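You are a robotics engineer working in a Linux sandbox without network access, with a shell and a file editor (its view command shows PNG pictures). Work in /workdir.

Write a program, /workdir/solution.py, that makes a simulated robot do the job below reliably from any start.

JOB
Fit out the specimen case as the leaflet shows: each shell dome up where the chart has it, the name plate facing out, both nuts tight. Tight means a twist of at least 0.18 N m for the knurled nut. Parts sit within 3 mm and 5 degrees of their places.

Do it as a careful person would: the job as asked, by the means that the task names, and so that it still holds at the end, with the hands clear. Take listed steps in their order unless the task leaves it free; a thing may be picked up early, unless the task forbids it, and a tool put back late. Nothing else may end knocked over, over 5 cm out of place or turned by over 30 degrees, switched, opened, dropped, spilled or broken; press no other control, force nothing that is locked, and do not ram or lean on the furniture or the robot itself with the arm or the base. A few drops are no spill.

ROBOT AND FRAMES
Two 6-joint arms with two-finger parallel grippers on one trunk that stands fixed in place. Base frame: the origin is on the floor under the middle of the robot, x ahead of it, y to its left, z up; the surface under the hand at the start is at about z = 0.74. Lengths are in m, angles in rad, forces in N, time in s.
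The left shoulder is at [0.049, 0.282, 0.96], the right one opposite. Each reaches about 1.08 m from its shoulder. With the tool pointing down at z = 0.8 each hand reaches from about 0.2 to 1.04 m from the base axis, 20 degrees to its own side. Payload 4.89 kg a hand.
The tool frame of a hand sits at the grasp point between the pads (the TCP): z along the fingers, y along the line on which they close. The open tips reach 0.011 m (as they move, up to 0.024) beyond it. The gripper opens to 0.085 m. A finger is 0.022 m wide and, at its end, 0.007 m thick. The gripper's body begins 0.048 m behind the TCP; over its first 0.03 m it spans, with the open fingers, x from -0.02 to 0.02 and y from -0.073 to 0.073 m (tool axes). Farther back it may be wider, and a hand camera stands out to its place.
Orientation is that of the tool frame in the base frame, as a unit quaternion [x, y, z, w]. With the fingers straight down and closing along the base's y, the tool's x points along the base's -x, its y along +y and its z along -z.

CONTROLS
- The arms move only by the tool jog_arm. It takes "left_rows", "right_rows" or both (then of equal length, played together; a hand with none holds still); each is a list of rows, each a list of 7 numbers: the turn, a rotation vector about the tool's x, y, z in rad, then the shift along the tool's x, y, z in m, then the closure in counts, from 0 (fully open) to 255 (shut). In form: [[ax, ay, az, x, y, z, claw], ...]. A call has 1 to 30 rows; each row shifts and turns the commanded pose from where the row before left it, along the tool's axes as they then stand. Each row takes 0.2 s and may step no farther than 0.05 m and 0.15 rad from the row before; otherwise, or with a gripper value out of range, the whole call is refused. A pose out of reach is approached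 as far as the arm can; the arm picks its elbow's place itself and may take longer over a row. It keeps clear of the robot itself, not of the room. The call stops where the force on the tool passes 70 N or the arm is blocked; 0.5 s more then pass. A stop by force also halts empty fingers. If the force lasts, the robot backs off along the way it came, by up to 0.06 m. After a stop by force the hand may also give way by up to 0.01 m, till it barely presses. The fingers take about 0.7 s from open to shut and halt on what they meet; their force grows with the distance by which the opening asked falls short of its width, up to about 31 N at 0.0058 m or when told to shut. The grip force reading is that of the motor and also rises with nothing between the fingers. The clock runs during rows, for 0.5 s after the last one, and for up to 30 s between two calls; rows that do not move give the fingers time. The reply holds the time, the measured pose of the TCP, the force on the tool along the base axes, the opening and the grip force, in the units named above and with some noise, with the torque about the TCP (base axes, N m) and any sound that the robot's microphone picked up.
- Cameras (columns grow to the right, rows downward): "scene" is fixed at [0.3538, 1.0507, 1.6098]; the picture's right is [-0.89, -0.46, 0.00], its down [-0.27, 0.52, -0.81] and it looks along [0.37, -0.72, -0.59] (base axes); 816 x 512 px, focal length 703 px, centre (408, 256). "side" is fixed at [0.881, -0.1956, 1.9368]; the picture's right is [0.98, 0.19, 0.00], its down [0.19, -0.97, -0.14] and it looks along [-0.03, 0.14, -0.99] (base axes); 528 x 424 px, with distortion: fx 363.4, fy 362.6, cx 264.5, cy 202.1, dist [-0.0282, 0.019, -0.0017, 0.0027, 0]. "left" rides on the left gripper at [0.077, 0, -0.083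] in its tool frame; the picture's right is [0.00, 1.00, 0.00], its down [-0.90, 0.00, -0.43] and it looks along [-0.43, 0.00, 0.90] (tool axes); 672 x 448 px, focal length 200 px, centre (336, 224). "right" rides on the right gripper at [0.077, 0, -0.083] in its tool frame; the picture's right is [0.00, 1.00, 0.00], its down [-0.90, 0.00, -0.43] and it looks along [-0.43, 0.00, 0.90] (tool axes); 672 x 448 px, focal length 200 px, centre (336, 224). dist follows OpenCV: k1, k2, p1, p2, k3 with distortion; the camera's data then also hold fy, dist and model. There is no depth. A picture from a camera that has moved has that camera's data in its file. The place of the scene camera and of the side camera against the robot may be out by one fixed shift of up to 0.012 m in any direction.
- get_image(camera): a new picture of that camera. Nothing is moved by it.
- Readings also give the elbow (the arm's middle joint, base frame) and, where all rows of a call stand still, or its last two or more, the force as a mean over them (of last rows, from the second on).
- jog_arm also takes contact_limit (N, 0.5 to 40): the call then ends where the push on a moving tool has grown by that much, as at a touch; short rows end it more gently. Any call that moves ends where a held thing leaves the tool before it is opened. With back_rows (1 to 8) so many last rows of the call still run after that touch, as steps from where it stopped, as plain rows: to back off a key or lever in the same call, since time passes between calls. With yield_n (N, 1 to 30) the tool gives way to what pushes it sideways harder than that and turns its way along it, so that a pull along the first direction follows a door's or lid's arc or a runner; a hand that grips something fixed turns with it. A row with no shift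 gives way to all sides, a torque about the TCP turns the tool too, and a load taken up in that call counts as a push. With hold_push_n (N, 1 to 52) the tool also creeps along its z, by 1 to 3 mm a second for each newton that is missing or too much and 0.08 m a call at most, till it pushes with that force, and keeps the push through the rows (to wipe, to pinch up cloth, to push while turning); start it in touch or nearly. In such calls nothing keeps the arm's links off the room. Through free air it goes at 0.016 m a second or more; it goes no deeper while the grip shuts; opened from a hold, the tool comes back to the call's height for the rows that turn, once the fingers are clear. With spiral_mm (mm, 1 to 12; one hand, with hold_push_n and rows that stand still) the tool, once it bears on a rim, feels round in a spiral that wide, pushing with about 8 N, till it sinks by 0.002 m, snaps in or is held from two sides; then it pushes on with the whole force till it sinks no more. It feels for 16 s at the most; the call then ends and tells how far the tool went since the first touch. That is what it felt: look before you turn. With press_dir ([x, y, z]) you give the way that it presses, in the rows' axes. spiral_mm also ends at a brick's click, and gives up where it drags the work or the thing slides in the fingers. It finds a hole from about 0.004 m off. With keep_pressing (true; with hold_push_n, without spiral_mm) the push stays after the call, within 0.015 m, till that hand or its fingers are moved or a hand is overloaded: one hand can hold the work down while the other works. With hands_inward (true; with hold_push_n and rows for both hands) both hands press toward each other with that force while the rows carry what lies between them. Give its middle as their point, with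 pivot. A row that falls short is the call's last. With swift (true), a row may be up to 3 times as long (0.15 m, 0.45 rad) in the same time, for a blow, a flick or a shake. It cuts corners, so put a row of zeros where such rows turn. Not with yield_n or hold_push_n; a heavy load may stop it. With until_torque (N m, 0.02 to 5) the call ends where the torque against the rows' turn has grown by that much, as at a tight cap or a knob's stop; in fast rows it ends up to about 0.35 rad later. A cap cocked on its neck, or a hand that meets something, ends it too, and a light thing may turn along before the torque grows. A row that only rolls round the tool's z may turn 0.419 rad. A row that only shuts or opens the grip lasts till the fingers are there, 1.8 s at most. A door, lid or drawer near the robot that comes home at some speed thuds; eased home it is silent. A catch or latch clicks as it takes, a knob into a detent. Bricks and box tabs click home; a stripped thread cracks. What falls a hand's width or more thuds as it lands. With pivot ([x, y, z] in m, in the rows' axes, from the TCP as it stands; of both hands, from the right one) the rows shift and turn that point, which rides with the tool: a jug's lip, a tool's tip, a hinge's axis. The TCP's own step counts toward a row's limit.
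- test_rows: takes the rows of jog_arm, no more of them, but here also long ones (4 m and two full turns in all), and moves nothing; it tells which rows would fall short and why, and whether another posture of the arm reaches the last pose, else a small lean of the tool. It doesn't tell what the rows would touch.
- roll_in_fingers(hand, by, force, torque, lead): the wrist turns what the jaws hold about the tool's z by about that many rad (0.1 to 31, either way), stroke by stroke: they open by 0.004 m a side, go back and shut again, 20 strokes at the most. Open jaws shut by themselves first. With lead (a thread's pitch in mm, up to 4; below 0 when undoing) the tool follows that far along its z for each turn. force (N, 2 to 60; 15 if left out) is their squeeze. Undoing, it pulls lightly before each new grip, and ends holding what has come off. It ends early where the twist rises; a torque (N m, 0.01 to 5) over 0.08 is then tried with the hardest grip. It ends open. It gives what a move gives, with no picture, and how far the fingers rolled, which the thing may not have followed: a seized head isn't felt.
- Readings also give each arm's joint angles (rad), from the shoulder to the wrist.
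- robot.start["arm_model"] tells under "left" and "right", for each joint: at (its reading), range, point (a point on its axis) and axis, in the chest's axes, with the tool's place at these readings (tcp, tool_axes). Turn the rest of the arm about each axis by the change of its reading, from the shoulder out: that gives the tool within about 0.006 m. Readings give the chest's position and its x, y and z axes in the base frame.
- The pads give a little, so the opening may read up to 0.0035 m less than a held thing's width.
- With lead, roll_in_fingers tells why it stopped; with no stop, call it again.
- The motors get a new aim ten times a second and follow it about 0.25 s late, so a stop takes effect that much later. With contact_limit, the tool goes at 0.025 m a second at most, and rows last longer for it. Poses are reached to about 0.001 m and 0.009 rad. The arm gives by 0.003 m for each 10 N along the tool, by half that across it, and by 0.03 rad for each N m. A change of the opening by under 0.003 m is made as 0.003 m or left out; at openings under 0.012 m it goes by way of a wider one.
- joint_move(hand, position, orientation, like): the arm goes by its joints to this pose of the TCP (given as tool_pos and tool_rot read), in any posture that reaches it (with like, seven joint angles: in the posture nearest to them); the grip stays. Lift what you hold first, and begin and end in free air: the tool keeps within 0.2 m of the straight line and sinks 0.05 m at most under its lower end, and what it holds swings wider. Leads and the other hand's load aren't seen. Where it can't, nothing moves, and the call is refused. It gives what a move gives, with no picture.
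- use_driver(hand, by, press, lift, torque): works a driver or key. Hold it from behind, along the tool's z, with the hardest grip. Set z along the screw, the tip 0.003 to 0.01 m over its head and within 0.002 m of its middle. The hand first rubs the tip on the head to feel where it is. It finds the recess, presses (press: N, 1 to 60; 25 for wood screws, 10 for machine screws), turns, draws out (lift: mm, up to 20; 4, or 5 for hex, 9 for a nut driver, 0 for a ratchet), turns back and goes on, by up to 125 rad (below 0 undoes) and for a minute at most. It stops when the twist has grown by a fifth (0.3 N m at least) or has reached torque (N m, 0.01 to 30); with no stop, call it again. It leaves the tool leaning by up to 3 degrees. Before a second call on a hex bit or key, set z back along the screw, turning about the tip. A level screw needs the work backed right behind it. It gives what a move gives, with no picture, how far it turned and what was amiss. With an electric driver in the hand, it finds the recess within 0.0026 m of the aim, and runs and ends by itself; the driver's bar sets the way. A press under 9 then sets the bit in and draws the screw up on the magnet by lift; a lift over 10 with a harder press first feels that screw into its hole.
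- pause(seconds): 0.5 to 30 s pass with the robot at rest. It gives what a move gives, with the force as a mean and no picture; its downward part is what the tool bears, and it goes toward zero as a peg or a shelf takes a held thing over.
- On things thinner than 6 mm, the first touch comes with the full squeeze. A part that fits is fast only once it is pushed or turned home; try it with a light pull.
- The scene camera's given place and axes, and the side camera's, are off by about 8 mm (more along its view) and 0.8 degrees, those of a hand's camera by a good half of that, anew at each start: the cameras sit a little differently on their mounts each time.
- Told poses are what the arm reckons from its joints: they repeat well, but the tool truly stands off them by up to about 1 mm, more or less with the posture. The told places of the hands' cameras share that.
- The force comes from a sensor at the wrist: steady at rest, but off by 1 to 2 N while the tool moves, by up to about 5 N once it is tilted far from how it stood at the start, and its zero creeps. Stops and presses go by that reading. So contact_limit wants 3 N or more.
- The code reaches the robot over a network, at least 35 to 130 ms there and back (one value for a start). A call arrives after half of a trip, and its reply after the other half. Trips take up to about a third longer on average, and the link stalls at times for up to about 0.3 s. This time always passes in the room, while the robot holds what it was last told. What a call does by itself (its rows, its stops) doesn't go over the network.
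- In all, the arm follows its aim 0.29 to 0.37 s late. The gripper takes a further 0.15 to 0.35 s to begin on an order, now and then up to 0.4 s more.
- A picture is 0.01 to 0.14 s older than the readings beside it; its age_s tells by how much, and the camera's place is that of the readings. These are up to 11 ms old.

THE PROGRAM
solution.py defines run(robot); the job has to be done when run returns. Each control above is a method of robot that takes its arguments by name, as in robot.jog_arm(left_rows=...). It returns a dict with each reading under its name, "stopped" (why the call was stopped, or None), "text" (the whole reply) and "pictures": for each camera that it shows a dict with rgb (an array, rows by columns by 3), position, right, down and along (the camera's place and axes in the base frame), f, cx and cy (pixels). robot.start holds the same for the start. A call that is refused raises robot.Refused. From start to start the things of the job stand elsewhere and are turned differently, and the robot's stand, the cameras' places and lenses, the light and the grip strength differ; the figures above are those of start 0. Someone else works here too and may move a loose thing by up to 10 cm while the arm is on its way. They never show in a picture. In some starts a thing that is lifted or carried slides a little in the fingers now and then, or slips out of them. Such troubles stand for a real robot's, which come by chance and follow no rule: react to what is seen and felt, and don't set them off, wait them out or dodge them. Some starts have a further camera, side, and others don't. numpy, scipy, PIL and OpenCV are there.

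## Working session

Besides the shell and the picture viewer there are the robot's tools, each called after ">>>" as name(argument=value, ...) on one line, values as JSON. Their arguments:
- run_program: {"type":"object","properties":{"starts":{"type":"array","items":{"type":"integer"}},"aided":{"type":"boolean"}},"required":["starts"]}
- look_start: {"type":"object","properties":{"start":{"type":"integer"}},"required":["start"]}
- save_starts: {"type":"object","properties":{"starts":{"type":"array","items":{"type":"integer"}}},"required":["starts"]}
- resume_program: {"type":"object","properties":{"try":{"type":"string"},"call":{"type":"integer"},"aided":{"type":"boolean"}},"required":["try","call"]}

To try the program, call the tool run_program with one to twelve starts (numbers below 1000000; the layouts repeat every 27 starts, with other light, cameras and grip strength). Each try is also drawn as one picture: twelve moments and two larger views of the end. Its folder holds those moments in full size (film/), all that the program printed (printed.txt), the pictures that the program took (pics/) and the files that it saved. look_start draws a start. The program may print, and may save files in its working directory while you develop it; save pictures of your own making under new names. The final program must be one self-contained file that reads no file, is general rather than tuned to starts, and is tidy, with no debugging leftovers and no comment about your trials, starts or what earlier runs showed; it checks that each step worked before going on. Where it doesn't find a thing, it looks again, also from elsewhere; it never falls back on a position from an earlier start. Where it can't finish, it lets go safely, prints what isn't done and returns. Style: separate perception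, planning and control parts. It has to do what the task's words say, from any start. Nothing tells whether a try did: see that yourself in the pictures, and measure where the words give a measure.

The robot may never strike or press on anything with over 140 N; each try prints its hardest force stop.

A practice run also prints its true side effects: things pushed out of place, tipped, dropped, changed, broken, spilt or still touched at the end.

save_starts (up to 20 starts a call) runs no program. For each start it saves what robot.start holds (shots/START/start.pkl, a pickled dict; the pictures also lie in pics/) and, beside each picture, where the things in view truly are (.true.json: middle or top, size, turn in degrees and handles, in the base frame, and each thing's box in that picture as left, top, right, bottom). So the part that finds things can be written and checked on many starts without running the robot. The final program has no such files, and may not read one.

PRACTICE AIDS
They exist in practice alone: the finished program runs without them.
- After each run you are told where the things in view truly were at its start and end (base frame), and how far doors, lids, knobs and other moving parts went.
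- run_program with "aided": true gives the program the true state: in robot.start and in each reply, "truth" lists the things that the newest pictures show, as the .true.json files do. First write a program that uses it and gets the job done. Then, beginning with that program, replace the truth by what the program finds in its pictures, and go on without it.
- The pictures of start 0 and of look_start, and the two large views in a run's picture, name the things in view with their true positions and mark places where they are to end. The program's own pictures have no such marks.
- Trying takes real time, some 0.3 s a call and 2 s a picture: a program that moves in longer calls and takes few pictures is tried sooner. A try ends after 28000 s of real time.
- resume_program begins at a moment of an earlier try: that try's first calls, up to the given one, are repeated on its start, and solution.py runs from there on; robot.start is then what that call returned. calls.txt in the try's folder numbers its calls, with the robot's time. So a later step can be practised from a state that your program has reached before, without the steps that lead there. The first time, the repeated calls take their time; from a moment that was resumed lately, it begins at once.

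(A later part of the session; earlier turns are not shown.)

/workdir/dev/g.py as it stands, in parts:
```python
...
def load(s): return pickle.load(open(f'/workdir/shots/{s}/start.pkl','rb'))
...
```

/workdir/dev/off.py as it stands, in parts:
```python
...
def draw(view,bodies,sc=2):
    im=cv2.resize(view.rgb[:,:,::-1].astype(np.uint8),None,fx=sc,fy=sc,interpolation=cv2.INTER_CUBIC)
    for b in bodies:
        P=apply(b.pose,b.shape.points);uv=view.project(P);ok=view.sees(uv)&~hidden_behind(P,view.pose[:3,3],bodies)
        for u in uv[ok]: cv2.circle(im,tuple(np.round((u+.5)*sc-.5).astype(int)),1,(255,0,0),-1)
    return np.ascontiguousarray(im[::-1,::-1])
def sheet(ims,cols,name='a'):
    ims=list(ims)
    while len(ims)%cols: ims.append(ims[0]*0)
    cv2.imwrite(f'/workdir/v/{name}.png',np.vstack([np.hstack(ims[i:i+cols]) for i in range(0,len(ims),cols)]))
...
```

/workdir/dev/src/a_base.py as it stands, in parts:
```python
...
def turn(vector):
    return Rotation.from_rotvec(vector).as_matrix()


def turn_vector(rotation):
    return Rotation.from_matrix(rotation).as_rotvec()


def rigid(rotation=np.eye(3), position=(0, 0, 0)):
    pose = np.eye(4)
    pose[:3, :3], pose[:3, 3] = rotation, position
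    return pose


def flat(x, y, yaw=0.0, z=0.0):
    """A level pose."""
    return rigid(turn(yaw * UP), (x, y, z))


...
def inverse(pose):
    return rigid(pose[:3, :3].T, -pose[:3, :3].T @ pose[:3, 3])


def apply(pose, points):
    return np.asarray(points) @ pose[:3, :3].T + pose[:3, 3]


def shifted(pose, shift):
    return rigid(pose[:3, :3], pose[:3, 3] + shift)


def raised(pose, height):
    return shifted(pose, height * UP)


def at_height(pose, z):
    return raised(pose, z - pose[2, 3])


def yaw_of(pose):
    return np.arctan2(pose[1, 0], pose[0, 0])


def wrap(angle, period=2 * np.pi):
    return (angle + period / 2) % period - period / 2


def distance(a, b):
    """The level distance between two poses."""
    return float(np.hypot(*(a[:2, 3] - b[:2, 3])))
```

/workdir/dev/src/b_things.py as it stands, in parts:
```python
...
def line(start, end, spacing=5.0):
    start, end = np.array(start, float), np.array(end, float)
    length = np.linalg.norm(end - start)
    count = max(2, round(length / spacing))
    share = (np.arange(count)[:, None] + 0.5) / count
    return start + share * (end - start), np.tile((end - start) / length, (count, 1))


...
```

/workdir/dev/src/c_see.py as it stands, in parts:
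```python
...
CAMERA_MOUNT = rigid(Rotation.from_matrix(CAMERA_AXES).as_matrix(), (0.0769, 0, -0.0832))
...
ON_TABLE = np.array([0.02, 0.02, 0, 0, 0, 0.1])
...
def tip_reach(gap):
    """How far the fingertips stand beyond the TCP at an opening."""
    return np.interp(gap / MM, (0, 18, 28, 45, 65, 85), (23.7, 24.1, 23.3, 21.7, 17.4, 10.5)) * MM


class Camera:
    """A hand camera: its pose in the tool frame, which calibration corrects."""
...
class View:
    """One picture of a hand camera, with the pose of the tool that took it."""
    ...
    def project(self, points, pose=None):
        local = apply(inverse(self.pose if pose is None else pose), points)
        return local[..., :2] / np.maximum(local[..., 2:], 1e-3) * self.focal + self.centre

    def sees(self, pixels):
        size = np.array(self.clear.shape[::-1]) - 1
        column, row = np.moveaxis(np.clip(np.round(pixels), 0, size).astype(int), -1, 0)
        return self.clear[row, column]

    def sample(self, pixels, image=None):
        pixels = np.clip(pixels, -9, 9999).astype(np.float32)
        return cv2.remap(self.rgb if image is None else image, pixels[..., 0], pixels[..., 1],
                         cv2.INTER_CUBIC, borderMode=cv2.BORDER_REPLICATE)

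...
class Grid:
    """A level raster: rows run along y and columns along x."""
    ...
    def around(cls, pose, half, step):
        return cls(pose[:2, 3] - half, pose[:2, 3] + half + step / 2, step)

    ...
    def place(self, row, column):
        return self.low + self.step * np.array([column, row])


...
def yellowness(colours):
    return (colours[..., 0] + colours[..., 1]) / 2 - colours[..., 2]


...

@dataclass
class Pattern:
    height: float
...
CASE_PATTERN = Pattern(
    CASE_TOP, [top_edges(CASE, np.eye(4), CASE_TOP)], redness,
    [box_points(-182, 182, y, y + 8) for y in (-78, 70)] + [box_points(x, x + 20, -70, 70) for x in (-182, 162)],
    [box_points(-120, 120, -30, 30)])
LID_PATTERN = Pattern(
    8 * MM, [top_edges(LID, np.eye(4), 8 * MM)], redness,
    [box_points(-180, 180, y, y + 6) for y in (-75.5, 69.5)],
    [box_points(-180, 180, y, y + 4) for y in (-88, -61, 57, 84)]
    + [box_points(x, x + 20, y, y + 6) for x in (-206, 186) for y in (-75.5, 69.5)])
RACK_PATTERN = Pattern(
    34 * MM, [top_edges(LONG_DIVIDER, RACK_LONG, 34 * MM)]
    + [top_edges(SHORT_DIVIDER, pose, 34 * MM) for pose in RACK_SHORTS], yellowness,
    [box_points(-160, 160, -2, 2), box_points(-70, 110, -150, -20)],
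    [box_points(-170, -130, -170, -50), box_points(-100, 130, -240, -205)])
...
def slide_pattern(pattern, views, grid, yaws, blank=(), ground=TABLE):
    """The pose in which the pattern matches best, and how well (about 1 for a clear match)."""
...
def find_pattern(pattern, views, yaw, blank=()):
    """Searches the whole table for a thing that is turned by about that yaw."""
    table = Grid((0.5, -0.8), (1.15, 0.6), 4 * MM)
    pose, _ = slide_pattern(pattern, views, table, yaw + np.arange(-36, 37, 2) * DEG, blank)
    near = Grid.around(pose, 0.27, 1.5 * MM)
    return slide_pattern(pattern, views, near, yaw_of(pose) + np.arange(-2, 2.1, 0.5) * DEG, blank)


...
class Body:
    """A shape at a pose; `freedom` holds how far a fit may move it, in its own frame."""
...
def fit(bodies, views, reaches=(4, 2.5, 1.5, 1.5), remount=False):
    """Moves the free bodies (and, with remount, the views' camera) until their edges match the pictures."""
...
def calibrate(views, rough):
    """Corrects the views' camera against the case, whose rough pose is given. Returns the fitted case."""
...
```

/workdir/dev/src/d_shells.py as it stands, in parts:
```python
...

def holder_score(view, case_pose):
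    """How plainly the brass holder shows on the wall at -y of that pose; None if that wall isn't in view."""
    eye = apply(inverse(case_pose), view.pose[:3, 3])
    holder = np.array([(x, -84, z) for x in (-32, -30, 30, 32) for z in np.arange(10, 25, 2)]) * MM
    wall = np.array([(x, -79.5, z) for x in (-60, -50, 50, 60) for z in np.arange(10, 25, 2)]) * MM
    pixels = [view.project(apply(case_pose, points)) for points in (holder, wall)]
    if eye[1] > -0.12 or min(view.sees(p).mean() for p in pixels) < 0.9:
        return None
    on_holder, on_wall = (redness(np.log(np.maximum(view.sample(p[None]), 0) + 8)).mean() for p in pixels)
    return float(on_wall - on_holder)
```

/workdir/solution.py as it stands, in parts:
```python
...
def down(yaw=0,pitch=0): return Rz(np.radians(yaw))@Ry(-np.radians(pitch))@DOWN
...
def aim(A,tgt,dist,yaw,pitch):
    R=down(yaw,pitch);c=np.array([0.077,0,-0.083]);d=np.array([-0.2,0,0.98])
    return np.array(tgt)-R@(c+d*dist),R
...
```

View /workdir/v/a.png

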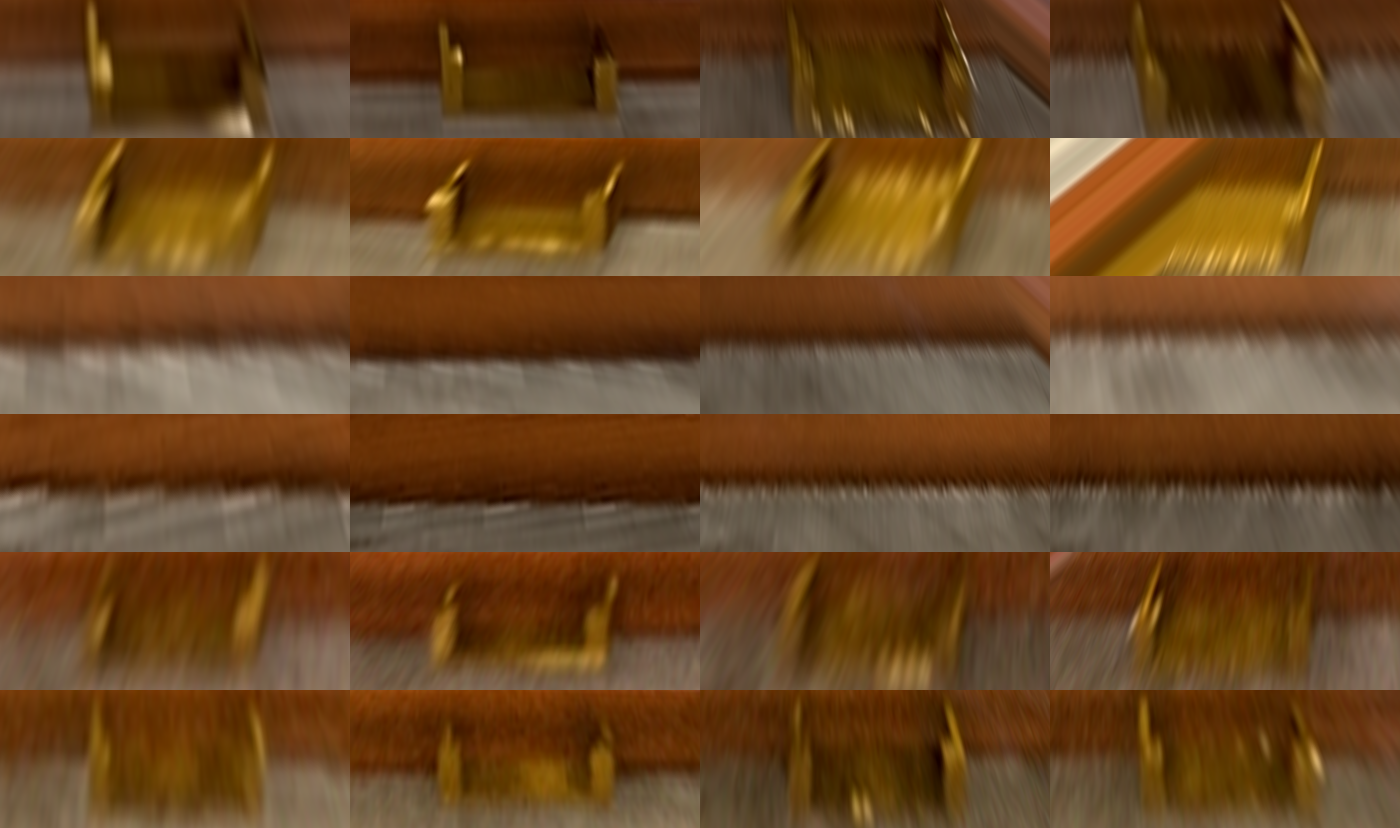

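```bash
cd /workdir/dev && python3 - <<'EOF'
s=open('src/d_shells.py').read()
i=s.index("def holder_score(")
s=s[:i]+'''def holder_shows(views, case_pose):
    """Whether the foot of the brass holder lies before the wall at -y of that pose."""
    holder = np.array([(x, -84, 3) for x in range(-24, 25, 2)]) * MM
    beside = np.array([(s * x, -84, 3) for x in range(50, 76, 2) for s in (1, -1)]) * MM
    votes = []
    for view in views:
        eye = apply(inverse(case_pose), view.pose[:3, 3])
        pixels = [view.project(apply(case_pose, points)) for points in (holder, beside)]
        if eye[1] < -0.085 and min(view.sees(p).mean() for p in pixels) > 0.9:
            tints = [np.median(yellowness(np.log(np.maximum(view.sample(p[None]), 0) + 8))) for p in pixels]
            votes.append(tints[0] - tints[1])
    return bool(votes) and np.median(votes) > 0.25


'''
open('src/d_shells.py','w').write(s)
EOF
cat > src/e_plan.py <<'EOF'
# ======================================================================================
# Planning
# ======================================================================================

SIDES = {"left": 1, "right": -1}
TOOL_DOWN = np.diag([-1.0, 1.0, -1.0])
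FINGER_HALF_WIDTH, FINGER_THICKNESS = 11 * MM, 8 * MM
OPEN = 0.085
CLEAR_Z = TABLE + 0.09
CAMERA_BACK = CAMERA_MOUNT[0, 3]


def tool_pose(x, y, z, yaw=0.0, lean=0.0):
    """Fingers down. At yaw 0 they close along y and the camera is on the robot's side; a lean points them ahead."""
    return rigid(turn(yaw * UP) @ turn((0, -lean, 0)) @ TOOL_DOWN, (x, y, z))


def tool_yaw(pose):
    return np.arctan2(-pose[0, 1], pose[1, 1])


def shoulder(side):
    return np.array([0.06, 0.42 * SIDES[side], 0.96])


def within_reach(side, pose):
    """Whether the upper arm and the forearm together span the way to the wrist, and the wrist can roll so far."""
    wrist = pose[:3, 3] - 0.242 * pose[:3, 2] - shoulder(side)
    bearing = np.arctan2(wrist[1], wrist[0]) + SIDES[side] * np.arcsin(0.134 / max(np.hypot(*wrist[:2]), 0.14))
    outward, sideways = turn(bearing * UP).T[:2]
    offset = np.cross(pose[:3, 2], sideways)
    span = wrist - 0.1 * offset / np.linalg.norm(offset)
    return np.hypot(span @ outward, span[2]) < 0.804 and abs(tool_yaw(pose) - bearing) < 165 * DEG


def pulled_in(side, pose):
    """The pose, moved toward the shoulder as far as reach demands."""
    inward = np.r_[shoulder(side)[:2] - pose[:2, 3], 0]
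    for share in np.arange(0, 0.5, 0.002):
        if within_reach(side, shifted(pose, share * inward)):
            return shifted(pose, share * inward)
    return pose


def look_pose(side, place, height, yaw=0.0):
    """The camera about that high over the place."""
    x, y = place[:2, 3] + CAMERA_BACK * np.array([np.cos(yaw), np.sin(yaw)])
    return pulled_in(side, tool_pose(x, y, TABLE + height + CAMERA_MOUNT[2, 3], yaw))


def grip_at(x, y, z, yaw, lean, gap):
    """The tool in a thing's frame, with the lowest edge of its fingertips at that height."""
    tips = tool_pose(x, y, z + FINGER_HALF_WIDTH * abs(np.sin(lean)), yaw, lean)
    return shifted(tips, -tip_reach(gap) * tips[:3, 2])


def squared(pose, yaw=-90 * DEG):
    """The pose of a thing that looks the same from both ends, taken the way round that is nearer to the yaw."""
    return pose if abs(wrap(yaw_of(pose) - yaw)) <= 90 * DEG else pose @ flat(0, 0, np.pi)


def first_in_reach(side, grips, poses, lift=0.02):
    """The first grip with which the hand reaches the thing in all these poses, and a little above them."""
    for grip in grips:
        if all(within_reach(side, raised(pose @ grip, height)) for pose in poses for height in (0, lift)):
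            return grip
    return None


LEANS = np.arange(0, 36, 3) * DEG


def knob_grips():
    """For a squared lid."""
    return [grip_at(0, 0, 7 * MM, 90 * DEG, lean, 22 * MM) for lean in LEANS]


def end_wall_grips():
    """For the left end of a squared case."""
    return [grip_at(-172 * MM, y, 26 * MM, 90 * DEG, lean, 24 * MM) for lean in LEANS for y in (0, -35 * MM)]


def lid_parking(case_start, case_work):
    """A place for the lid behind the case, on the ground that the case has left free."""
    way = case_start[:3, 3] - case_work[:3, 3]
    depth = abs(way @ case_work[:3, 1])
    return shifted(squared(case_work), way * min(1.0, 0.182 / depth))


def between(start, end, share):
    """A pose on the way; the yaw goes the plain way, never round the back."""
    yaws = tool_yaw(start), tool_yaw(end)
    first, last = (turn(-yaw * UP) @ pose[:3, :3] for yaw, pose in zip(yaws, (start, end)))
    rotation = turn((yaws[0] + share * (yaws[1] - yaws[0])) * UP) @ first @ turn(share * turn_vector(first.T @ last))
    return rigid(rotation, start[:3, 3] + share * (end[:3, 3] - start[:3, 3]))


def way_through(poses, step):
    """The poses, with more between them, so that no step is longer than the rows of a jog may be."""
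    way = [poses[0]]
    for start, end in zip(poses, poses[1:]):
        angle = abs(tool_yaw(end) - tool_yaw(start)) + np.arccos(np.clip(start[:3, 2] @ end[:3, 2], -1, 1))
        count = int(max(np.linalg.norm(end[:3, 3] - start[:3, 3]) / step, angle / min(0.14, 4 * step))) + 1
        way += [between(start, end, (k + 1) / count) for k in range(count)]
    return way


def over_the_top(side, start, end, z=CLEAR_Z):
    """Up, across above all that stands on the table, and down to the end."""
    rise = [pulled_in(side, at_height(start, max(z, start[2, 3])))]
    if start[2, 3] < z and distance(start, rise[0]) > 0:
        rise.insert(0, pulled_in(side, raised(start, 0.02)))
    return rise + [pulled_in(side, at_height(end, max(z, end[2, 3]))), end]


def misalignment(part, seat, half_length):
    """How far the lower corners of a part stand from their places, along it and across it."""
    ends = np.array([(-half_length, 0, 0), (half_length, 0, 0)])
    return abs(apply(inverse(seat) @ part, ends) - ends)[:, :2].max(axis=0)


def levelled(pose):
    return flat(pose[0, 3], pose[1, 3], yaw_of(pose), pose[2, 3])


EOF
cat > src/f_ctl.py <<'EOF'
# ======================================================================================
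# Control
# ======================================================================================


class Trouble(Exception):
    """A step didn't work."""


class Hand:
    """One arm with its gripper and camera. Jogs are relative, so the commanded pose is tracked in `aim`."""

    DEAD_BAND = np.array([0.0007] * 3 + [0.006] * 3)

    def __init__(self, robot, side):
        self.robot, self.side, self.camera = robot, side, Camera()
        self.random = np.random.default_rng(0)
        self._read(robot.start)
        self.aim, self.opening = self.pose, self.gap

    def _read(self, reply):
        rotation = Rotation.from_quat(reply[f"{self.side}_tool_rot"]).as_matrix()
        self.pose = rigid(rotation, reply[f"{self.side}_tool_pos"])
        self.gap = reply[f"{self.side}_finger_gap"]
        self.force = np.array(reply[f"{self.side}_ft_force"])

    def offset_from(self, pose):
        """The measured pose less the given one: three shifts and three turns, in the base's axes."""
        return np.r_[self.pose[:3, 3] - pose[:3, 3], turn_vector(self.pose[:3, :3] @ pose[:3, :3].T)]

    def _mend_aim(self, offset):
        self.aim = rigid(turn(offset[3:]) @ self.aim[:3, :3], self.aim[:3, 3] + offset[:3])

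    def _jog(self, way, **options):
        """Plays a way that begins at the aim. Returns why it was stopped, or None."""
        claw = int(np.clip(round((0.0853 - self.opening) / 0.000333), 0, 255))
        steps = [inverse(start) @ end for start, end in zip(way, way[1:])]
        rows = [[*map(float, turn_vector(step[:3, :3])), *map(float, step[:3, 3]), claw] for step in steps]
        reply = self.robot.jog_arm(**{f"{self.side}_rows": rows}, **options)
        self._read(reply)
        self.aim = way[-1]
        if reply["stopped"]:
            passed = way_through(way, 0.0005)
            self.aim = min(passed, key=lambda pose: np.linalg.norm(self.offset_from(pose) * (1, 1, 1, .1, .1, .1)))
        offset = self.offset_from(self.aim)
        self._mend_aim(offset - np.clip(offset, -self.DEAD_BAND, self.DEAD_BAND))
        return reply["stopped"]

    def move(self, *poses, step=0.04, **options):
        """Goes through the poses in straight lines. Returns why it was stopped, or None."""
        way = way_through([self.aim, *poses], step)[1:]
        for first in range(0, len(way), 28):
            stopped = self._jog([self.aim] + way[first:first + 28], **options)
            if stopped:
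                return stopped
        return None

    def go(self, *poses, step=0.04):
        """A move through free air, which nothing should stop."""
        stopped = self.move(*poses, step=step)
        if stopped:
            raise Trouble(f"the {self.side} hand was stopped: {stopped}")

    def travel(self, pose, z=CLEAR_Z, step=0.04):
        self.go(*over_the_top(self.side, self.aim, pose, z), step=step)

    def touch(self, pose, limit=4.0):
        """Feels its way toward the pose. Returns how far short of it the hand ended."""
        stopped = self.move(pose, step=0.004, contact_limit=limit)
        return float(np.linalg.norm(self.offset_from(pose)[:3])) if stopped else 0.0

    def settle(self, pose, shift=0.3 * MM, angle=0.005):
        """Comes to the pose more closely than the arm's smallest step, by approaching it anew until it reads right."""
        self.go(pose)
        for _ in range(30):
            offset = self.offset_from(pose)
            off_place, off_yaw = np.hypot(*offset[:2]) > shift, abs(offset[5]) > angle
            if not (off_place or off_yaw):
                return
            self._mend_aim(0.25 * offset * [off_place, off_place, 0, 0, 0, off_yaw])
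            away = self.random.choice((-1, 1), 3) * self.random.uniform(1, 1.3, 3)
            rotation = turn(0.03 * away[2] * off_yaw * UP) @ pose[:3, :3]
            aside = rigid(rotation, pose[:3, 3] + np.r_[0.003 * away[:2] * off_place, 0])
            self.go(aside, aside, pose)

    def set_opening(self, opening):
        self.opening = opening
        self._jog([self.aim, self.aim])

    def look(self):
        picture = self.robot.get_image(camera=self.side)["pictures"][self.side]
        return View(picture, self.camera, self.pose[:3, 3], self.gap)


EOF
cat > src/g_job.py <<'EOF'
# ======================================================================================
# The job
# ======================================================================================

NEAR_TABLE = np.array([0.02, 0.02, 0.001, 0.003, 0.003, 0.1])
STRIP_IN_FINGERS = np.array([0.003, 0.001, 0.0005, 0.002, 0.003, 0.01])


class Job:
    def __init__(self, robot):
        self.robot = robot
        self.left, self.right = Hand(robot, "left"), Hand(robot, "right")
        self.case = self.case_start = self.lid = self.rack = None
        self.in_rack, self.seated = [], []

    # ---- Shared steps

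    def park(self, hand):
        pose = tool_pose(0.56, 0.5 * SIDES[hand.side], 0.98)
        if distance(hand.aim, pose) > 0.01:
            hand.opening = OPEN
            hand.travel(pose)

    def take_turn(self, hand):
        """Gets the other hand out of the way."""
        self.park(self.left if hand is self.right else self.right)
        return hand

    def look_from(self, hand, pose):
        hand.opening = OPEN
        hand.travel(pulled_in(hand.side, pose))
        return hand.look()

    def search(self, pattern, shape, name, blank=()):
        """Looks for the case or the lid, from one place after another."""
        for x, y in ((0.82, -0.08), (0.74, -0.2), (0.8, 0.06), (0.8, -0.35)):
            view = self.look_from(self.right, tool_pose(x, y, 0.98))
            pose, score = find_pattern(pattern, [view], -90 * DEG, blank)
            if score > 0.5:
                return Body(shape, pose, ON_TABLE), view
        raise Trouble(f"the {name} wasn't found")

    def refit(self, body, pattern, view, others=()):
        """Finds the case or the lid again, near where it was or farther off."""
        start = body.pose
        for radius in (0, 0.33):
            if radius:
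                yaws = yaw_of(start) + np.arange(-20, 20.1, 1.5) * DEG
                body.pose, _ = slide_pattern(pattern, [view], Grid.around(start, radius, 2 * MM), yaws,
                                             ground=start[2, 3])
            fit([body, *others], [view], (6, 4, 2.5, 1.5, 1.5))
            if body.support > 0.65 and body.seen > 40:
                return
        body.pose = start
        raise Trouble("a large part is not where it was")

    # ---- Getting to know the table

    def survey(self):
        self.take_turn(self.right)
        rough, first = self.search(CASE_PATTERN, CASE, "case")
        x, y = rough.pose[:2, 3]
        stations = ((-0.11, -0.32, 0.97, 0), (-0.12, -0.05, 0.89, 0), (-0.13, -0.06, 0.92, -80), (-0.13, 0.02, 0.92, 80))
        views = [first] + [self.look_from(self.right, tool_pose(x + dx, y + dy, z, yaw * DEG))
                           for dx, dy, z, yaw in stations]
        self.case = calibrate(views, rough.pose)
        if self.case.support < 0.7:
            raise Trouble("the right camera could not be calibrated")
        if not holder_shows(views, self.case.pose):
            self.case.pose = self.case.pose @ flat(0, 0, np.pi)
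        self.case_start = self.case.pose

        self.lid = Body(LID, find_pattern(LID_PATTERN, views[:1], -90 * DEG, [self.case])[0], ON_TABLE)
        self.refit(self.lid, LID_PATTERN, views[0])
        self.rack, score = find_pattern(RACK_PATTERN, views[:3], 0, [self.case])
        if score < 0.5:
            raise Trouble("the rack wasn't found")
        self.in_rack = ([Body(LONG_DIVIDER, self.rack @ RACK_LONG, ON_TABLE / 5)]
                        + [Body(SHORT_DIVIDER, self.rack @ pose, ON_TABLE / 5) for pose in RACK_SHORTS]
                        + [Body(PLATE, self.rack @ RACK_PLATE, ON_TABLE / 5)])
        fit(self.in_rack, views[:2], (2.5, 2, 1.5))

        self.take_turn(self.left)
        stations = ((-0.11, 0.34, 0.97, 0), (-0.12, 0.12, 0.9, 0), (-0.14, 0.12, 0.92, -80), (-0.14, 0.14, 0.92, 70))
        views = [self.look_from(self.left, tool_pose(x + dx, y + dy, z, yaw * DEG)) for dx, dy, z, yaw in stations]
        if calibrate(views, self.case.pose).support < 0.7:
            raise Trouble("the left camera could not be calibrated")

    # ---- The lid and the case change places, so that the hands can work upright on the case

    def grip_lid(self, target):
        hand = self.right
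        self.refit(self.lid, LID_PATTERN, self.look_from(hand, look_pose("right", self.lid.pose, 0.19)))
        grip = first_in_reach("right", knob_grips(), [self.lid.pose, target], 0.05)
        if grip is None:
            raise Trouble("the lid is out of reach")
        hand.opening = 0.04
        hand.travel(raised(self.lid.pose @ grip, 0.025))
        hand.settle(raised(self.lid.pose @ grip, 0.025), 0.5 * MM)
        hand.touch(self.lid.pose @ grip)
        hand.set_opening(0)
        if not 0.018 < hand.gap < 0.025:
            raise Trouble("the knob of the lid was missed")
        return inverse(self.lid.pose) @ hand.pose

    def drag_case(self, target):
        hand = self.left
        start, target = squared(self.case.pose), squared(target)
        grip = first_in_reach("left", end_wall_grips(), [start, target], 0.04)
        if grip is None:
            raise Trouble("the case is out of reach")
        hand.opening = 0.036
        hand.travel(raised(start @ grip, 0.035))
        if hand.touch(start @ grip) > 3 * MM:
            raise Trouble("the fingers met the wall of the case")
        hand.set_opening(0)
        if not 0.02 < hand.gap < 0.028:
            raise Trouble("the wall of the case was missed")
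        hand.move(target @ grip, step=0.01, contact_limit=12)
        self.case.pose = levelled(hand.pose @ inverse(grip) @ inverse(start) @ self.case.pose)
        self.case.pose = at_height(self.case.pose, TABLE)
        hand.set_opening(0.036)
        hand.go(raised(hand.aim, 0.04))

    def bring_case_near(self):
        hand = self.take_turn(self.right)
        parking = lid_parking(self.case.pose, self.lid.pose)
        grip = self.grip_lid(parking)
        work = self.lid.pose
        parking = lid_parking(self.case.pose, work)
        hand.go(raised(work @ grip, 0.06), shifted(work @ grip, (0, -0.13, 0.06)), step=0.02)
        self.drag_case(work)
        self.park(self.left)
        hand.go(pulled_in("right", raised(parking @ grip, 0.06)), raised(parking @ grip, 0.008), step=0.02)
        hand.touch(raised(parking @ grip, -0.004), 3)
        hand.set_opening(0.04)
        hand.go(raised(hand.aim, 0.03))
        self.lid.pose = parking
        self.refit(self.case, CASE_PATTERN, self.look_from(hand, look_pose("right", self.case.pose, 0.2)))

    # ---- Dividers and name plate

    def take_strip(self, strip, grip):
        hand = self.right
        grip_pose = strip.pose @ grip
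        view = self.look_from(hand, look_pose("right", strip.pose, 0.15, tool_yaw(grip_pose)))
        fit(self.in_rack, [view], (3, 2, 1.5, 1.5))
        if strip.support < 0.55:
            raise Trouble("a part is not in its place in the rack")
        grip_pose = strip.pose @ grip
        hand.opening = 0.018
        hand.travel(raised(grip_pose, 0.022))
        hand.settle(raised(grip_pose, 0.022), 0.4 * MM)
        if hand.touch(grip_pose) > 2 * MM:
            raise Trouble("the fingers met a part from above")
        hand.set_opening(0)
        if not 0.001 < hand.gap < 0.008:
            raise Trouble("a part was missed")
        self.in_rack.remove(strip)
        taken = inverse(hand.pose) @ strip.pose
        hand.go(raised(hand.aim, 0.015), step=0.008)
        return taken

    def line_up(self, hand, part, in_hand, seat, height, half_length):
        """Holds the part that high over its seat, and corrects until a picture shows both in line."""
        for _ in range(5):
            goal = raised(self.case.pose @ seat, height)
            correction = goal @ inverse(levelled(hand.pose @ in_hand))
            hand.settle(correction @ hand.pose, 0.2 * MM, 0.2 * MM / half_length)
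            view = hand.look()
            part.pose, case = view.tool @ in_hand, Body(CASE, self.case.pose, NEAR_TABLE)
            fit([case, part, *self.seated], [view], (4, 2.5, 1.5, 1.5))
            in_hand = inverse(view.tool) @ part.pose
            self.case.pose = at_height(levelled(case.pose), TABLE)
            off = misalignment(part.pose, case.pose @ seat, half_length)
            print("off", np.round(off / MM, 2), "case", ps(case.pose), case.support, "part", ps(inverse(case.pose @ seat) @ part.pose), part.support, part.seen)
            if off.max() < 0.3 * MM:
                break
        return in_hand

    def fit_strip(self, strip, grip, seat, half_length, height):
        hand = self.right
        in_hand = self.take_strip(strip, grip)
        hand.travel(raised(self.case.pose @ seat @ inverse(in_hand), height), step=0.03)
        strip.freedom = STRIP_IN_FINGERS
        in_hand = self.line_up(hand, strip, in_hand, seat, height, half_length)
        short = hand.touch(raised(hand.aim, -height - 2 * MM), 6)
        print("short", short, hand.force)
        if short > 3.5 * MM:
            raise Trouble("blocked")
        hand.set_opening(0.016)
        hand.go(raised(hand.aim, 0.04))
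        self.seated.append(Body(strip.shape, self.case.pose @ seat))

    def fit_long(self):
        seat = inverse(self.case.pose) @ squared(self.case.pose @ SEAT_LONG, 90 * DEG)
        self.fit_strip(self.in_rack[0], grip_at(0, 0, 9 * MM, 0, 0, 5 * MM), seat, 0.164, 0.035)

    def fit_shorts(self):
        for seat in SEAT_SHORTS:
            seat = inverse(self.case.pose) @ squared(self.case.pose @ seat, 0)
            self.fit_strip(self.in_rack[0], grip_at(19 * MM, 0, 9 * MM, 0, 0, 5 * MM), seat, 0.0725, 0.035)


EOF
cat > src/z_debug.py <<'EOF'
import pickle,os,traceback
def ps(p): return '(%.1f %.1f %.1f yaw %.2f)'%(*(p[:3,3]*1000),yaw_of(p)/DEG)
def ms(c):
    d=inverse(CAMERA_MOUNT)@c.mount;return np.round(np.r_[d[:3,3],turn_vector(d[:3,:3])]*1000,1)
class Spy:
    def __init__(s,r): s.r=r;s.start=r.start;s.Refused=r.Refused;s.n=CALL0;s.log=open('log.txt','w')
    def __getattr__(s,name):
        def f(**kw):
            o=getattr(s.r,name)(**kw);s.n+=1
            side='left' if 'left_rows' in kw or kw.get('hand')=='left' else 'right'
            if name not in('get_image','test_rows'):
                print(s.n,name,side,len(kw.get(side+'_rows',[])),{k:v for k,v in kw.items() if 'rows' not in k},'t',o['time'],o[side+'_tool_pos'],o[side+'_tool_rot'],'F',o[side+'_ft_force'],'M',o[side+'_moment'],'gap',o[side+'_finger_gap'],o[side+'_finger_force'],o['stopped'],'|',' '.join(l for l in o['text'].split('\n') if not l.startswith(('left_','right_','chest','time'))),file=s.log,flush=True)
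            else: print(s.n,name,kw.get('camera'),file=s.log,flush=True)
            return o
        return f
_print=print
def print(*a,**k):
    if 'file' not in k and SPY: _print('   #',*a,file=SPY[0].log,flush=True)
    _print(*a,**k)
SPY=[]
_look=Hand.look
def _look2(self):
    v=_look(self);v.n=SPY[0].n
    pickle.dump(dict(rgb=v.rgb.astype(np.uint8),tool=v.tool,mount=v.camera.mount,gap=self.gap,side=self.side),open('v%04d.pkl'%v.n,'wb'));return v
Hand.look=_look2
def dump(o):
    if isinstance(o,Body): return ('Body',[k for k,v in globals().items() if v is o.shape][0],o.pose,o.freedom)
    if isinstance(o,Hand): return ('Hand',o.aim,o.opening,o.camera.mount)
    if isinstance(o,list): return ('list',[dump(x) for x in o])
    if isinstance(o,dict): return ('dict',{k:dump(x) for k,x in o.items()})
    return ('raw',o)
def undump(d,old=None):
    if d[0]=='Body': return Body(globals()[d[1]],d[2],d[3])
    if d[0]=='Hand': old.aim,old.opening,old.camera.mount=d[1:];return old
    if d[0]=='list': return [undump(x) for x in d[1]]
    if d[0]=='dict': return {k:undump(x) for k,x in d[1].items()}
    return d[1]
def run(robot):
    SPY.clear();SPY.append(Spy(robot));job=Job(SPY[0])
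    if STATE:
        import base64
        for k,d in pickle.loads(base64.b64decode(STATE)).items(): setattr(job,k,undump(d,getattr(job,k,None)))
    try:
        for st in STAGES:
            getattr(job,st)() if st.isidentifier() else exec(st,globals(),dict(job=job,R=job.right,L=job.left))
            if st.isidentifier():
                pickle.dump((SPY[0].n,{k:dump(v) for k,v in vars(job).items() if k!='robot'}),open('state_%s.pkl'%st,'wb'))
                print('DONE',st,'call',SPY[0].n,'case',ps(job.case.pose))
    except Exception: print(traceback.format_exc())
EOF
cat > build.py <<'EOF'
# python3 build.py stage1,stage2 [state.pkl]   |  python3 build.py final
import sys,glob,pickle,base64
src=''.join(open(f).read() for f in sorted(glob.glob('/workdir/dev/src/[a-y]_*.py')))
if sys.argv[1]=='final': src=src.rstrip()+'\n'
else:
    st,n=None,0
    if len(sys.argv)>2:
        n,d=pickle.load(open(sys.argv[2],'rb'));st=base64.b64encode(pickle.dumps(d)).decode();print('resume at call',n)
    stages=[open(s[1:]).read() if s[0]=='@' else s for s in sys.argv[1].split(',')]
    src+=f"STAGES={stages!r}\nSTATE={st!r}\nCALL0={n}\n"+open('/workdir/dev/src/z_debug.py').read()
open('/workdir/solution.py','w').write(src);compile(src,'s','exec')
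EOF
python3 - <<'EOF'
s=open('src/c_see.py').read()
s=s.replace("@dataclass\nclass Body:","@dataclass(eq=False)\nclass Body:")
open('src/c_see.py','w').write(s)
EOF
python3 build.py survey,bring_case_near,fit_long,fit_shorts
```

```text
(no output)
```

>>> run_program(starts=[0])

```text
start 0: the program ran to its end; ended at 89 s after 41 calls; force stops 0; side effects: none; picture: runs/011_start0/film.png
truly, at the start (base frame, m): specimen case middle [0.901, -0.05, 0.767], turned -90.0 degrees; long divider middle [0.812, -0.284, 0.761], turned -5.0 degrees; short divider middle [0.922, -0.4, 0.761], turned -95.0 degrees; short divider middle [0.88, -0.396, 0.761], turned -95.0 degrees; short divider middle [0.838, -0.392, 0.761], turned -95.0 degrees; short divider middle [0.796, -0.388, 0.761], turned -95.0 degrees; name plate middle [0.733, -0.382, 0.762], turned -95.0 degrees; fan scallop middle [0.645, 0.409, 0.746], turned -157.0 degrees; young paua middle [0.854, 0.272, 0.747], turned -160.0 degrees; rock mussel middle [0.808, 0.39, 0.747], turned 52.0 degrees; ribbed cockle middle [0.879, 0.18, 0.748], turned 41.0 degrees; sea urchin middle [0.781, 0.246, 0.75], turned 57.0 degrees; spotted cowrie middle [0.654, 0.238, 0.75], turned 173.0 degrees; turban snail middle [0.712, 0.423, 0.752], turned 104.0 degrees; violet snail middle [0.688, 0.299, 0.75], turned -143.0 degrees; cushion star middle [0.914, 0.395, 0.746], turned 99.0 degrees
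truly, at the end (base frame, m): specimen case middle [0.702, -0.037, 0.767], turned -89.0 degrees; long divider middle [0.812, -0.284, 0.761], turned -5.0 degrees; short divider middle [0.922, -0.4, 0.761], turned -95.0 degrees; short divider middle [0.88, -0.396, 0.761], turned -95.0 degrees; short divider middle [0.838, -0.392, 0.761], turned -95.0 degrees; short divider middle [0.796, -0.388, 0.761], turned -95.0 degrees; name plate middle [0.733, -0.382, 0.762], turned -95.0 degrees; fan scallop middle [0.645, 0.409, 0.746], turned -157.0 degrees; young paua middle [0.854, 0.272, 0.747], turned -160.0 degrees; rock mussel middle [0.808, 0.39, 0.747], turned 52.0 degrees; ribbed cockle middle [0.879, 0.18, 0.748], turned 41.0 degrees; sea urchin middle [0.781, 0.246, 0.75], turned 57.0 degrees; spotted cowrie middle [0.654, 0.238, 0.75], turned 173.0 degrees; turban snail middle [0.712, 0.423, 0.752], turned 104.0 degrees; violet snail middle [0.688, 0.299, 0.75], turned -143.0 degrees; cushion star middle [0.914, 0.395, 0.746], turned 99.0 degrees
DONE survey call 20 case (904.5 -51.5 740.0 yaw -90.12)
Traceback (most recent call last):
  File "solution.py", line 1153, in run
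    getattr(job,st)() if st.isidentifier() else exec(st,globals(),dict(job=job,R=job.right,L=job.left))
    ~~~~~~~~~~~~~~~^^
  File "solution.py", line 1040, in bring_case_near
    self.refit(self.case, CASE_PATTERN, self.look_from(hand, look_pose("right", self.case.pose, 0.2)))
    ~~~~~~~~~~^^^^^^^^^^^^^^^^^^^^^^^^^^^^^^^^^^^^^^^^^^^^^^^^^^^^^^^^^^^^^^^^^^^^^^^^^^^^^^^^^^^^^^^^
  File "solution.py", line 956, in refit
    raise Trouble("a large part is not where it was")
<run_path>.Trouble: a large part is not where it was
```

```bash
cd /workdir/dev && tail -24 ../runs/011_start0/log.txt | cut -c1-330; wc -l src/*; cat >> off.py <<'EOF'
def W(run,n):
    f=glob.glob(f'/workdir/runs/{run}*/v{n:04d}.pkl')[0];d=pickle.load(open(f,'rb'));c=Camera();c.mount=d['mount']
    Rc=d['tool'][:3,:3]@CAMERA_MOUNT[:3,:3]
    return View(dict(rgb=d['rgb'],right=Rc[:,0],down=Rc[:,1],along=Rc[:,2],f=200.1,cx=336,cy=224),c,d['tool'][:3,3],d['gap'])
def state(run,st): return pickle.load(open(glob.glob(f'/workdir/runs/{run}*/state_{st}.pkl')[0],'rb'))[1]
EOF
python3 -c "
from off import *
v=W('011',41);b=Body(CASE,flat(0.705,-0.037,-89*DEG,TABLE),ON_TABLE);fit([b],[v],(6,4,2.5,1.5,1.5));print(ps(b.pose),b.support,b.seen,ms(v.camera));sheet([draw(v,[b])],1)"
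```

```text
29 jog_arm left 16 {} t 59.6 [0.9046, 0.1196, 0.825] [-0.001, 1.0, 0.001, 0.0] F [0.3, -0.3, 0.0] M [0.04, 0.07, -0.01] gap 0.0355 0.0 None | left joints allow a turn about the tool's z of: [3.142, -2.793]
30 jog_arm left 9 {'contact_limit': 4.0} t 62.1 [0.9052, 0.12, 0.7897] [-0.001, 1.0, 0.001, 0.0] F [0.4, -0.2, 0.6] M [0.01, 0.05, 0.0] gap 0.0355 0.1 None | left joints allow a turn about the tool's z of: [3.142, -2.793]
31 jog_arm left 1 {} t 63.3 [0.9052, 0.1209, 0.7898] [0.001, 1.0, 0.002, 0.001] F [0.4, 2.0, 0.0] M [0.0, -0.1, 0.07] gap 0.024 30.9 None | left joints allow a turn about the tool's z of: [3.142, -2.793]
32 jog_arm left 21 {'contact_limit': 12} t 73.0 [0.6997, 0.135, 0.7896] [-0.007, 1.0, 0.001, 0.001] F [1.6, -0.1, 0.3] M [-0.08, 0.09, 0.44] gap 0.0245 30.9 None | left joints allow a turn about the tool's z of: [3.142, -2.793]
33 jog_arm left 1 {} t 75.0 [0.6991, 0.1359, 0.7892] [0.003, 1.0, 0.001, 0.001] F [0.3, -0.1, 0.4] M [0.01, 0.05, -0.01] gap 0.036 0.1 None | left joints allow a turn about the tool's z of: [3.142, -2.793]
34 jog_arm left 2 {} t 76.1 [0.6986, 0.1353, 0.8296] [0.003, 1.0, 0.001, 0.001] F [0.7, 0.3, -0.2] M [-0.04, 0.12, -0.01] gap 0.036 0.1 None | left joints allow a turn about the tool's z of: [3.142, -2.793]
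35 jog_arm left 13 {} t 80.3 [0.5614, 0.4996, 0.9799] [0.003, 1.0, 0.001, 0.001] F [0.5, 0.1, 0.2] M [-0.02, 0.07, -0.02] gap 0.0853 0.0 None | left joints allow a turn about the tool's z of: [2.618, -3.491]
36 jog_arm right 14 {} t 83.7 [0.8802, -0.0494, 0.7785] [-0.001, 1.0, 0.001, -0.001] F [0.4, 0.5, -3.0] M [-0.07, 0.05, 0.0] gap 0.0227 30.7 None | right joints allow a turn about the tool's z of: [2.793, -3.316]
37 jog_arm right 4 {'contact_limit': 3} t 85.2 [0.8804, -0.0497, 0.7729] [-0.001, 1.0, 0.0, -0.001] F [0.0, 0.4, -2.7] M [0.06, -0.02, 0.04] gap 0.0227 31.1 stopped in row 4 (right hand): the force on the tool changed by as much as was asked; the commanded pose now lies on the row's line, as far along as the tool got | right joi
38 jog_arm right 1 {} t 86.6 [0.8805, -0.0497, 0.7729] [-0.001, 1.0, 0.0, 0.0] F [0.6, 0.5, 0.4] M [-0.07, 0.11, 0.0] gap 0.04 0.1 None | right joints allow a turn about the tool's z of: [2.793, -3.316]
39 jog_arm right 1 {} t 87.7 [0.8801, -0.0498, 0.8026] [-0.001, 1.0, 0.0, 0.0] F [-0.1, 0.2, -0.8] M [-0.02, -0.03, 0.0] gap 0.04 0.1 None | right joints allow a turn about the tool's z of: [2.793, -3.316]
40 jog_arm right 5 {} t 89.3 [0.7795, -0.0368, 0.857] [-0.001, 1.0, 0.0, 0.001] F [0.5, 0.3, -0.3] M [-0.04, 0.07, 0.01] gap 0.0848 0.2 None | right joints allow a turn about the tool's z of: [2.618, -3.316]
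41 get_image right
   # Traceback (most recent call last):
  File "solution.py", line 1153, in run
    getattr(job,st)() if st.isidentifier() else exec(st,globals(),dict(job=job,R=job.right,L=job.left))
    ~~~~~~~~~~~~~~~^^
  File "solution.py", line 1040, in bring_case_near
    self.refit(self.case, CASE_PATTERN, self.look_from(hand, look_pose("right", self.case.pose, 0.2)))
    ~~~~~~~~~~^^^^^^^^^^^^^^^^^^^^^^^^^^^^^^^^^^^^^^^^^^^^^^^^^^^^^^^^^^^^^^^^^^^^^^^^^^^^^^^^^^^^^^^^
  File "solution.py", line 956, in refit
    raise Trouble("a large part is not where it was")
<run_path>.Trouble: a large part is not where it was

   80 src/a_base.py
  150 src/b_things.py
  342 src/c_see.py
  110 src/d_shells.py
  125 src/e_plan.py
   94 src/f_ctl.py
  204 src/g_job.py
   49 src/z_debug.py
 1154 total
(705.5 -36.8 740.0 yaw -89.00) 0.603988603988604 351 [ 2.7 -1.3  3.4 -4.1  6.6 -6.9]
```

View /workdir/v/a.png

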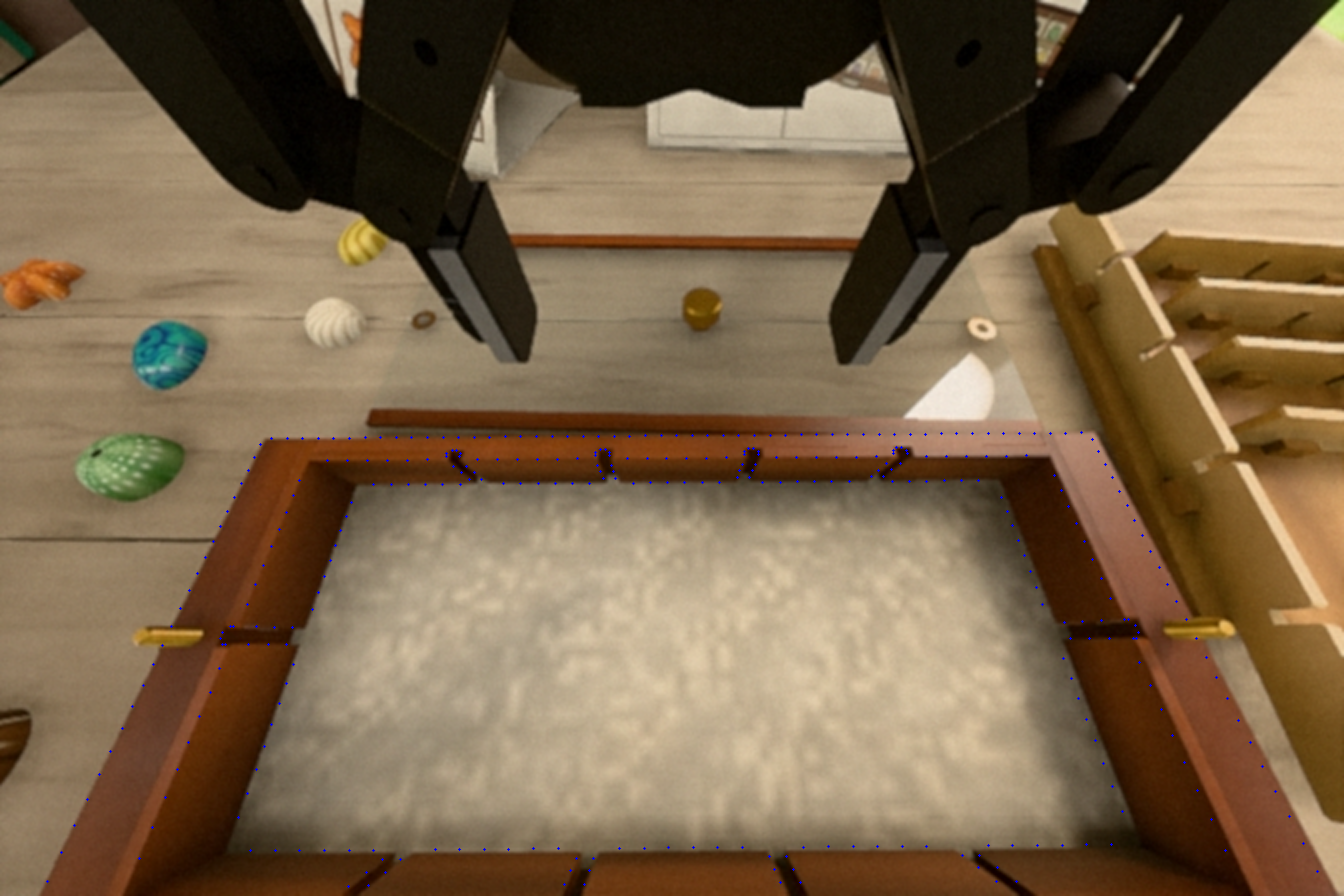

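```bash
cd /workdir/dev && python3 - <<'EOF'
s=open('src/g_job.py').read()
s=s.replace('''        start = body.pose
        for radius in (0, 0.33):''','''        start, body.freedom = body.pose, NEAR_TABLE
        for radius in (0, 0.33):''')
s=s.replace('''            if body.support > 0.65 and body.seen > 40:
                return''','''            if body.support > 0.6 and body.seen > 40:
                body.pose = at_height(levelled(body.pose), start[2, 3])
                return''')
s=s.replace('''        self.refit(self.case, CASE_PATTERN, self.look_from(hand, look_pose("right", self.case.pose, 0.2)))
''','''
    def recalibrate(self, hand):
        """Finds the case at its new place, and sharpens the calibration with pictures from close by."""
        self.take_turn(hand)
        side = SIDES[hand.side]
        stations = ((0.08 * side, 0.2, 0), (0.04 * side, 0.16, -85 * side), (-0.06 * side, 0.17, 0), (0, 0.16, 85 * side))
        views = [self.look_from(hand, look_pose(hand.side, shifted(self.case.pose, (0, dy, 0)), height, yaw * DEG))
                 for dy, height, yaw in stations]
        self.refit(self.case, CASE_PATTERN, views[0])
        self.case.freedom = ON_TABLE
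        fit([self.case], views, (4, 2.5, 1.5, 1.5), remount=True)
        print(ms(hand.camera), self.case.support)
        if self.case.support < 0.7:
            raise Trouble(f"the {hand.side} camera could not be calibrated")

    def recal(self):
        self.recalibrate(self.left)
        self.recalibrate(self.right)
''')
open('src/g_job.py','w').write(s)
EOF
python3 build.py bring_case_near,recal,fit_long,fit_shorts ../runs/011_start0/state_survey.pkl
```

```text
resume at call 20
```

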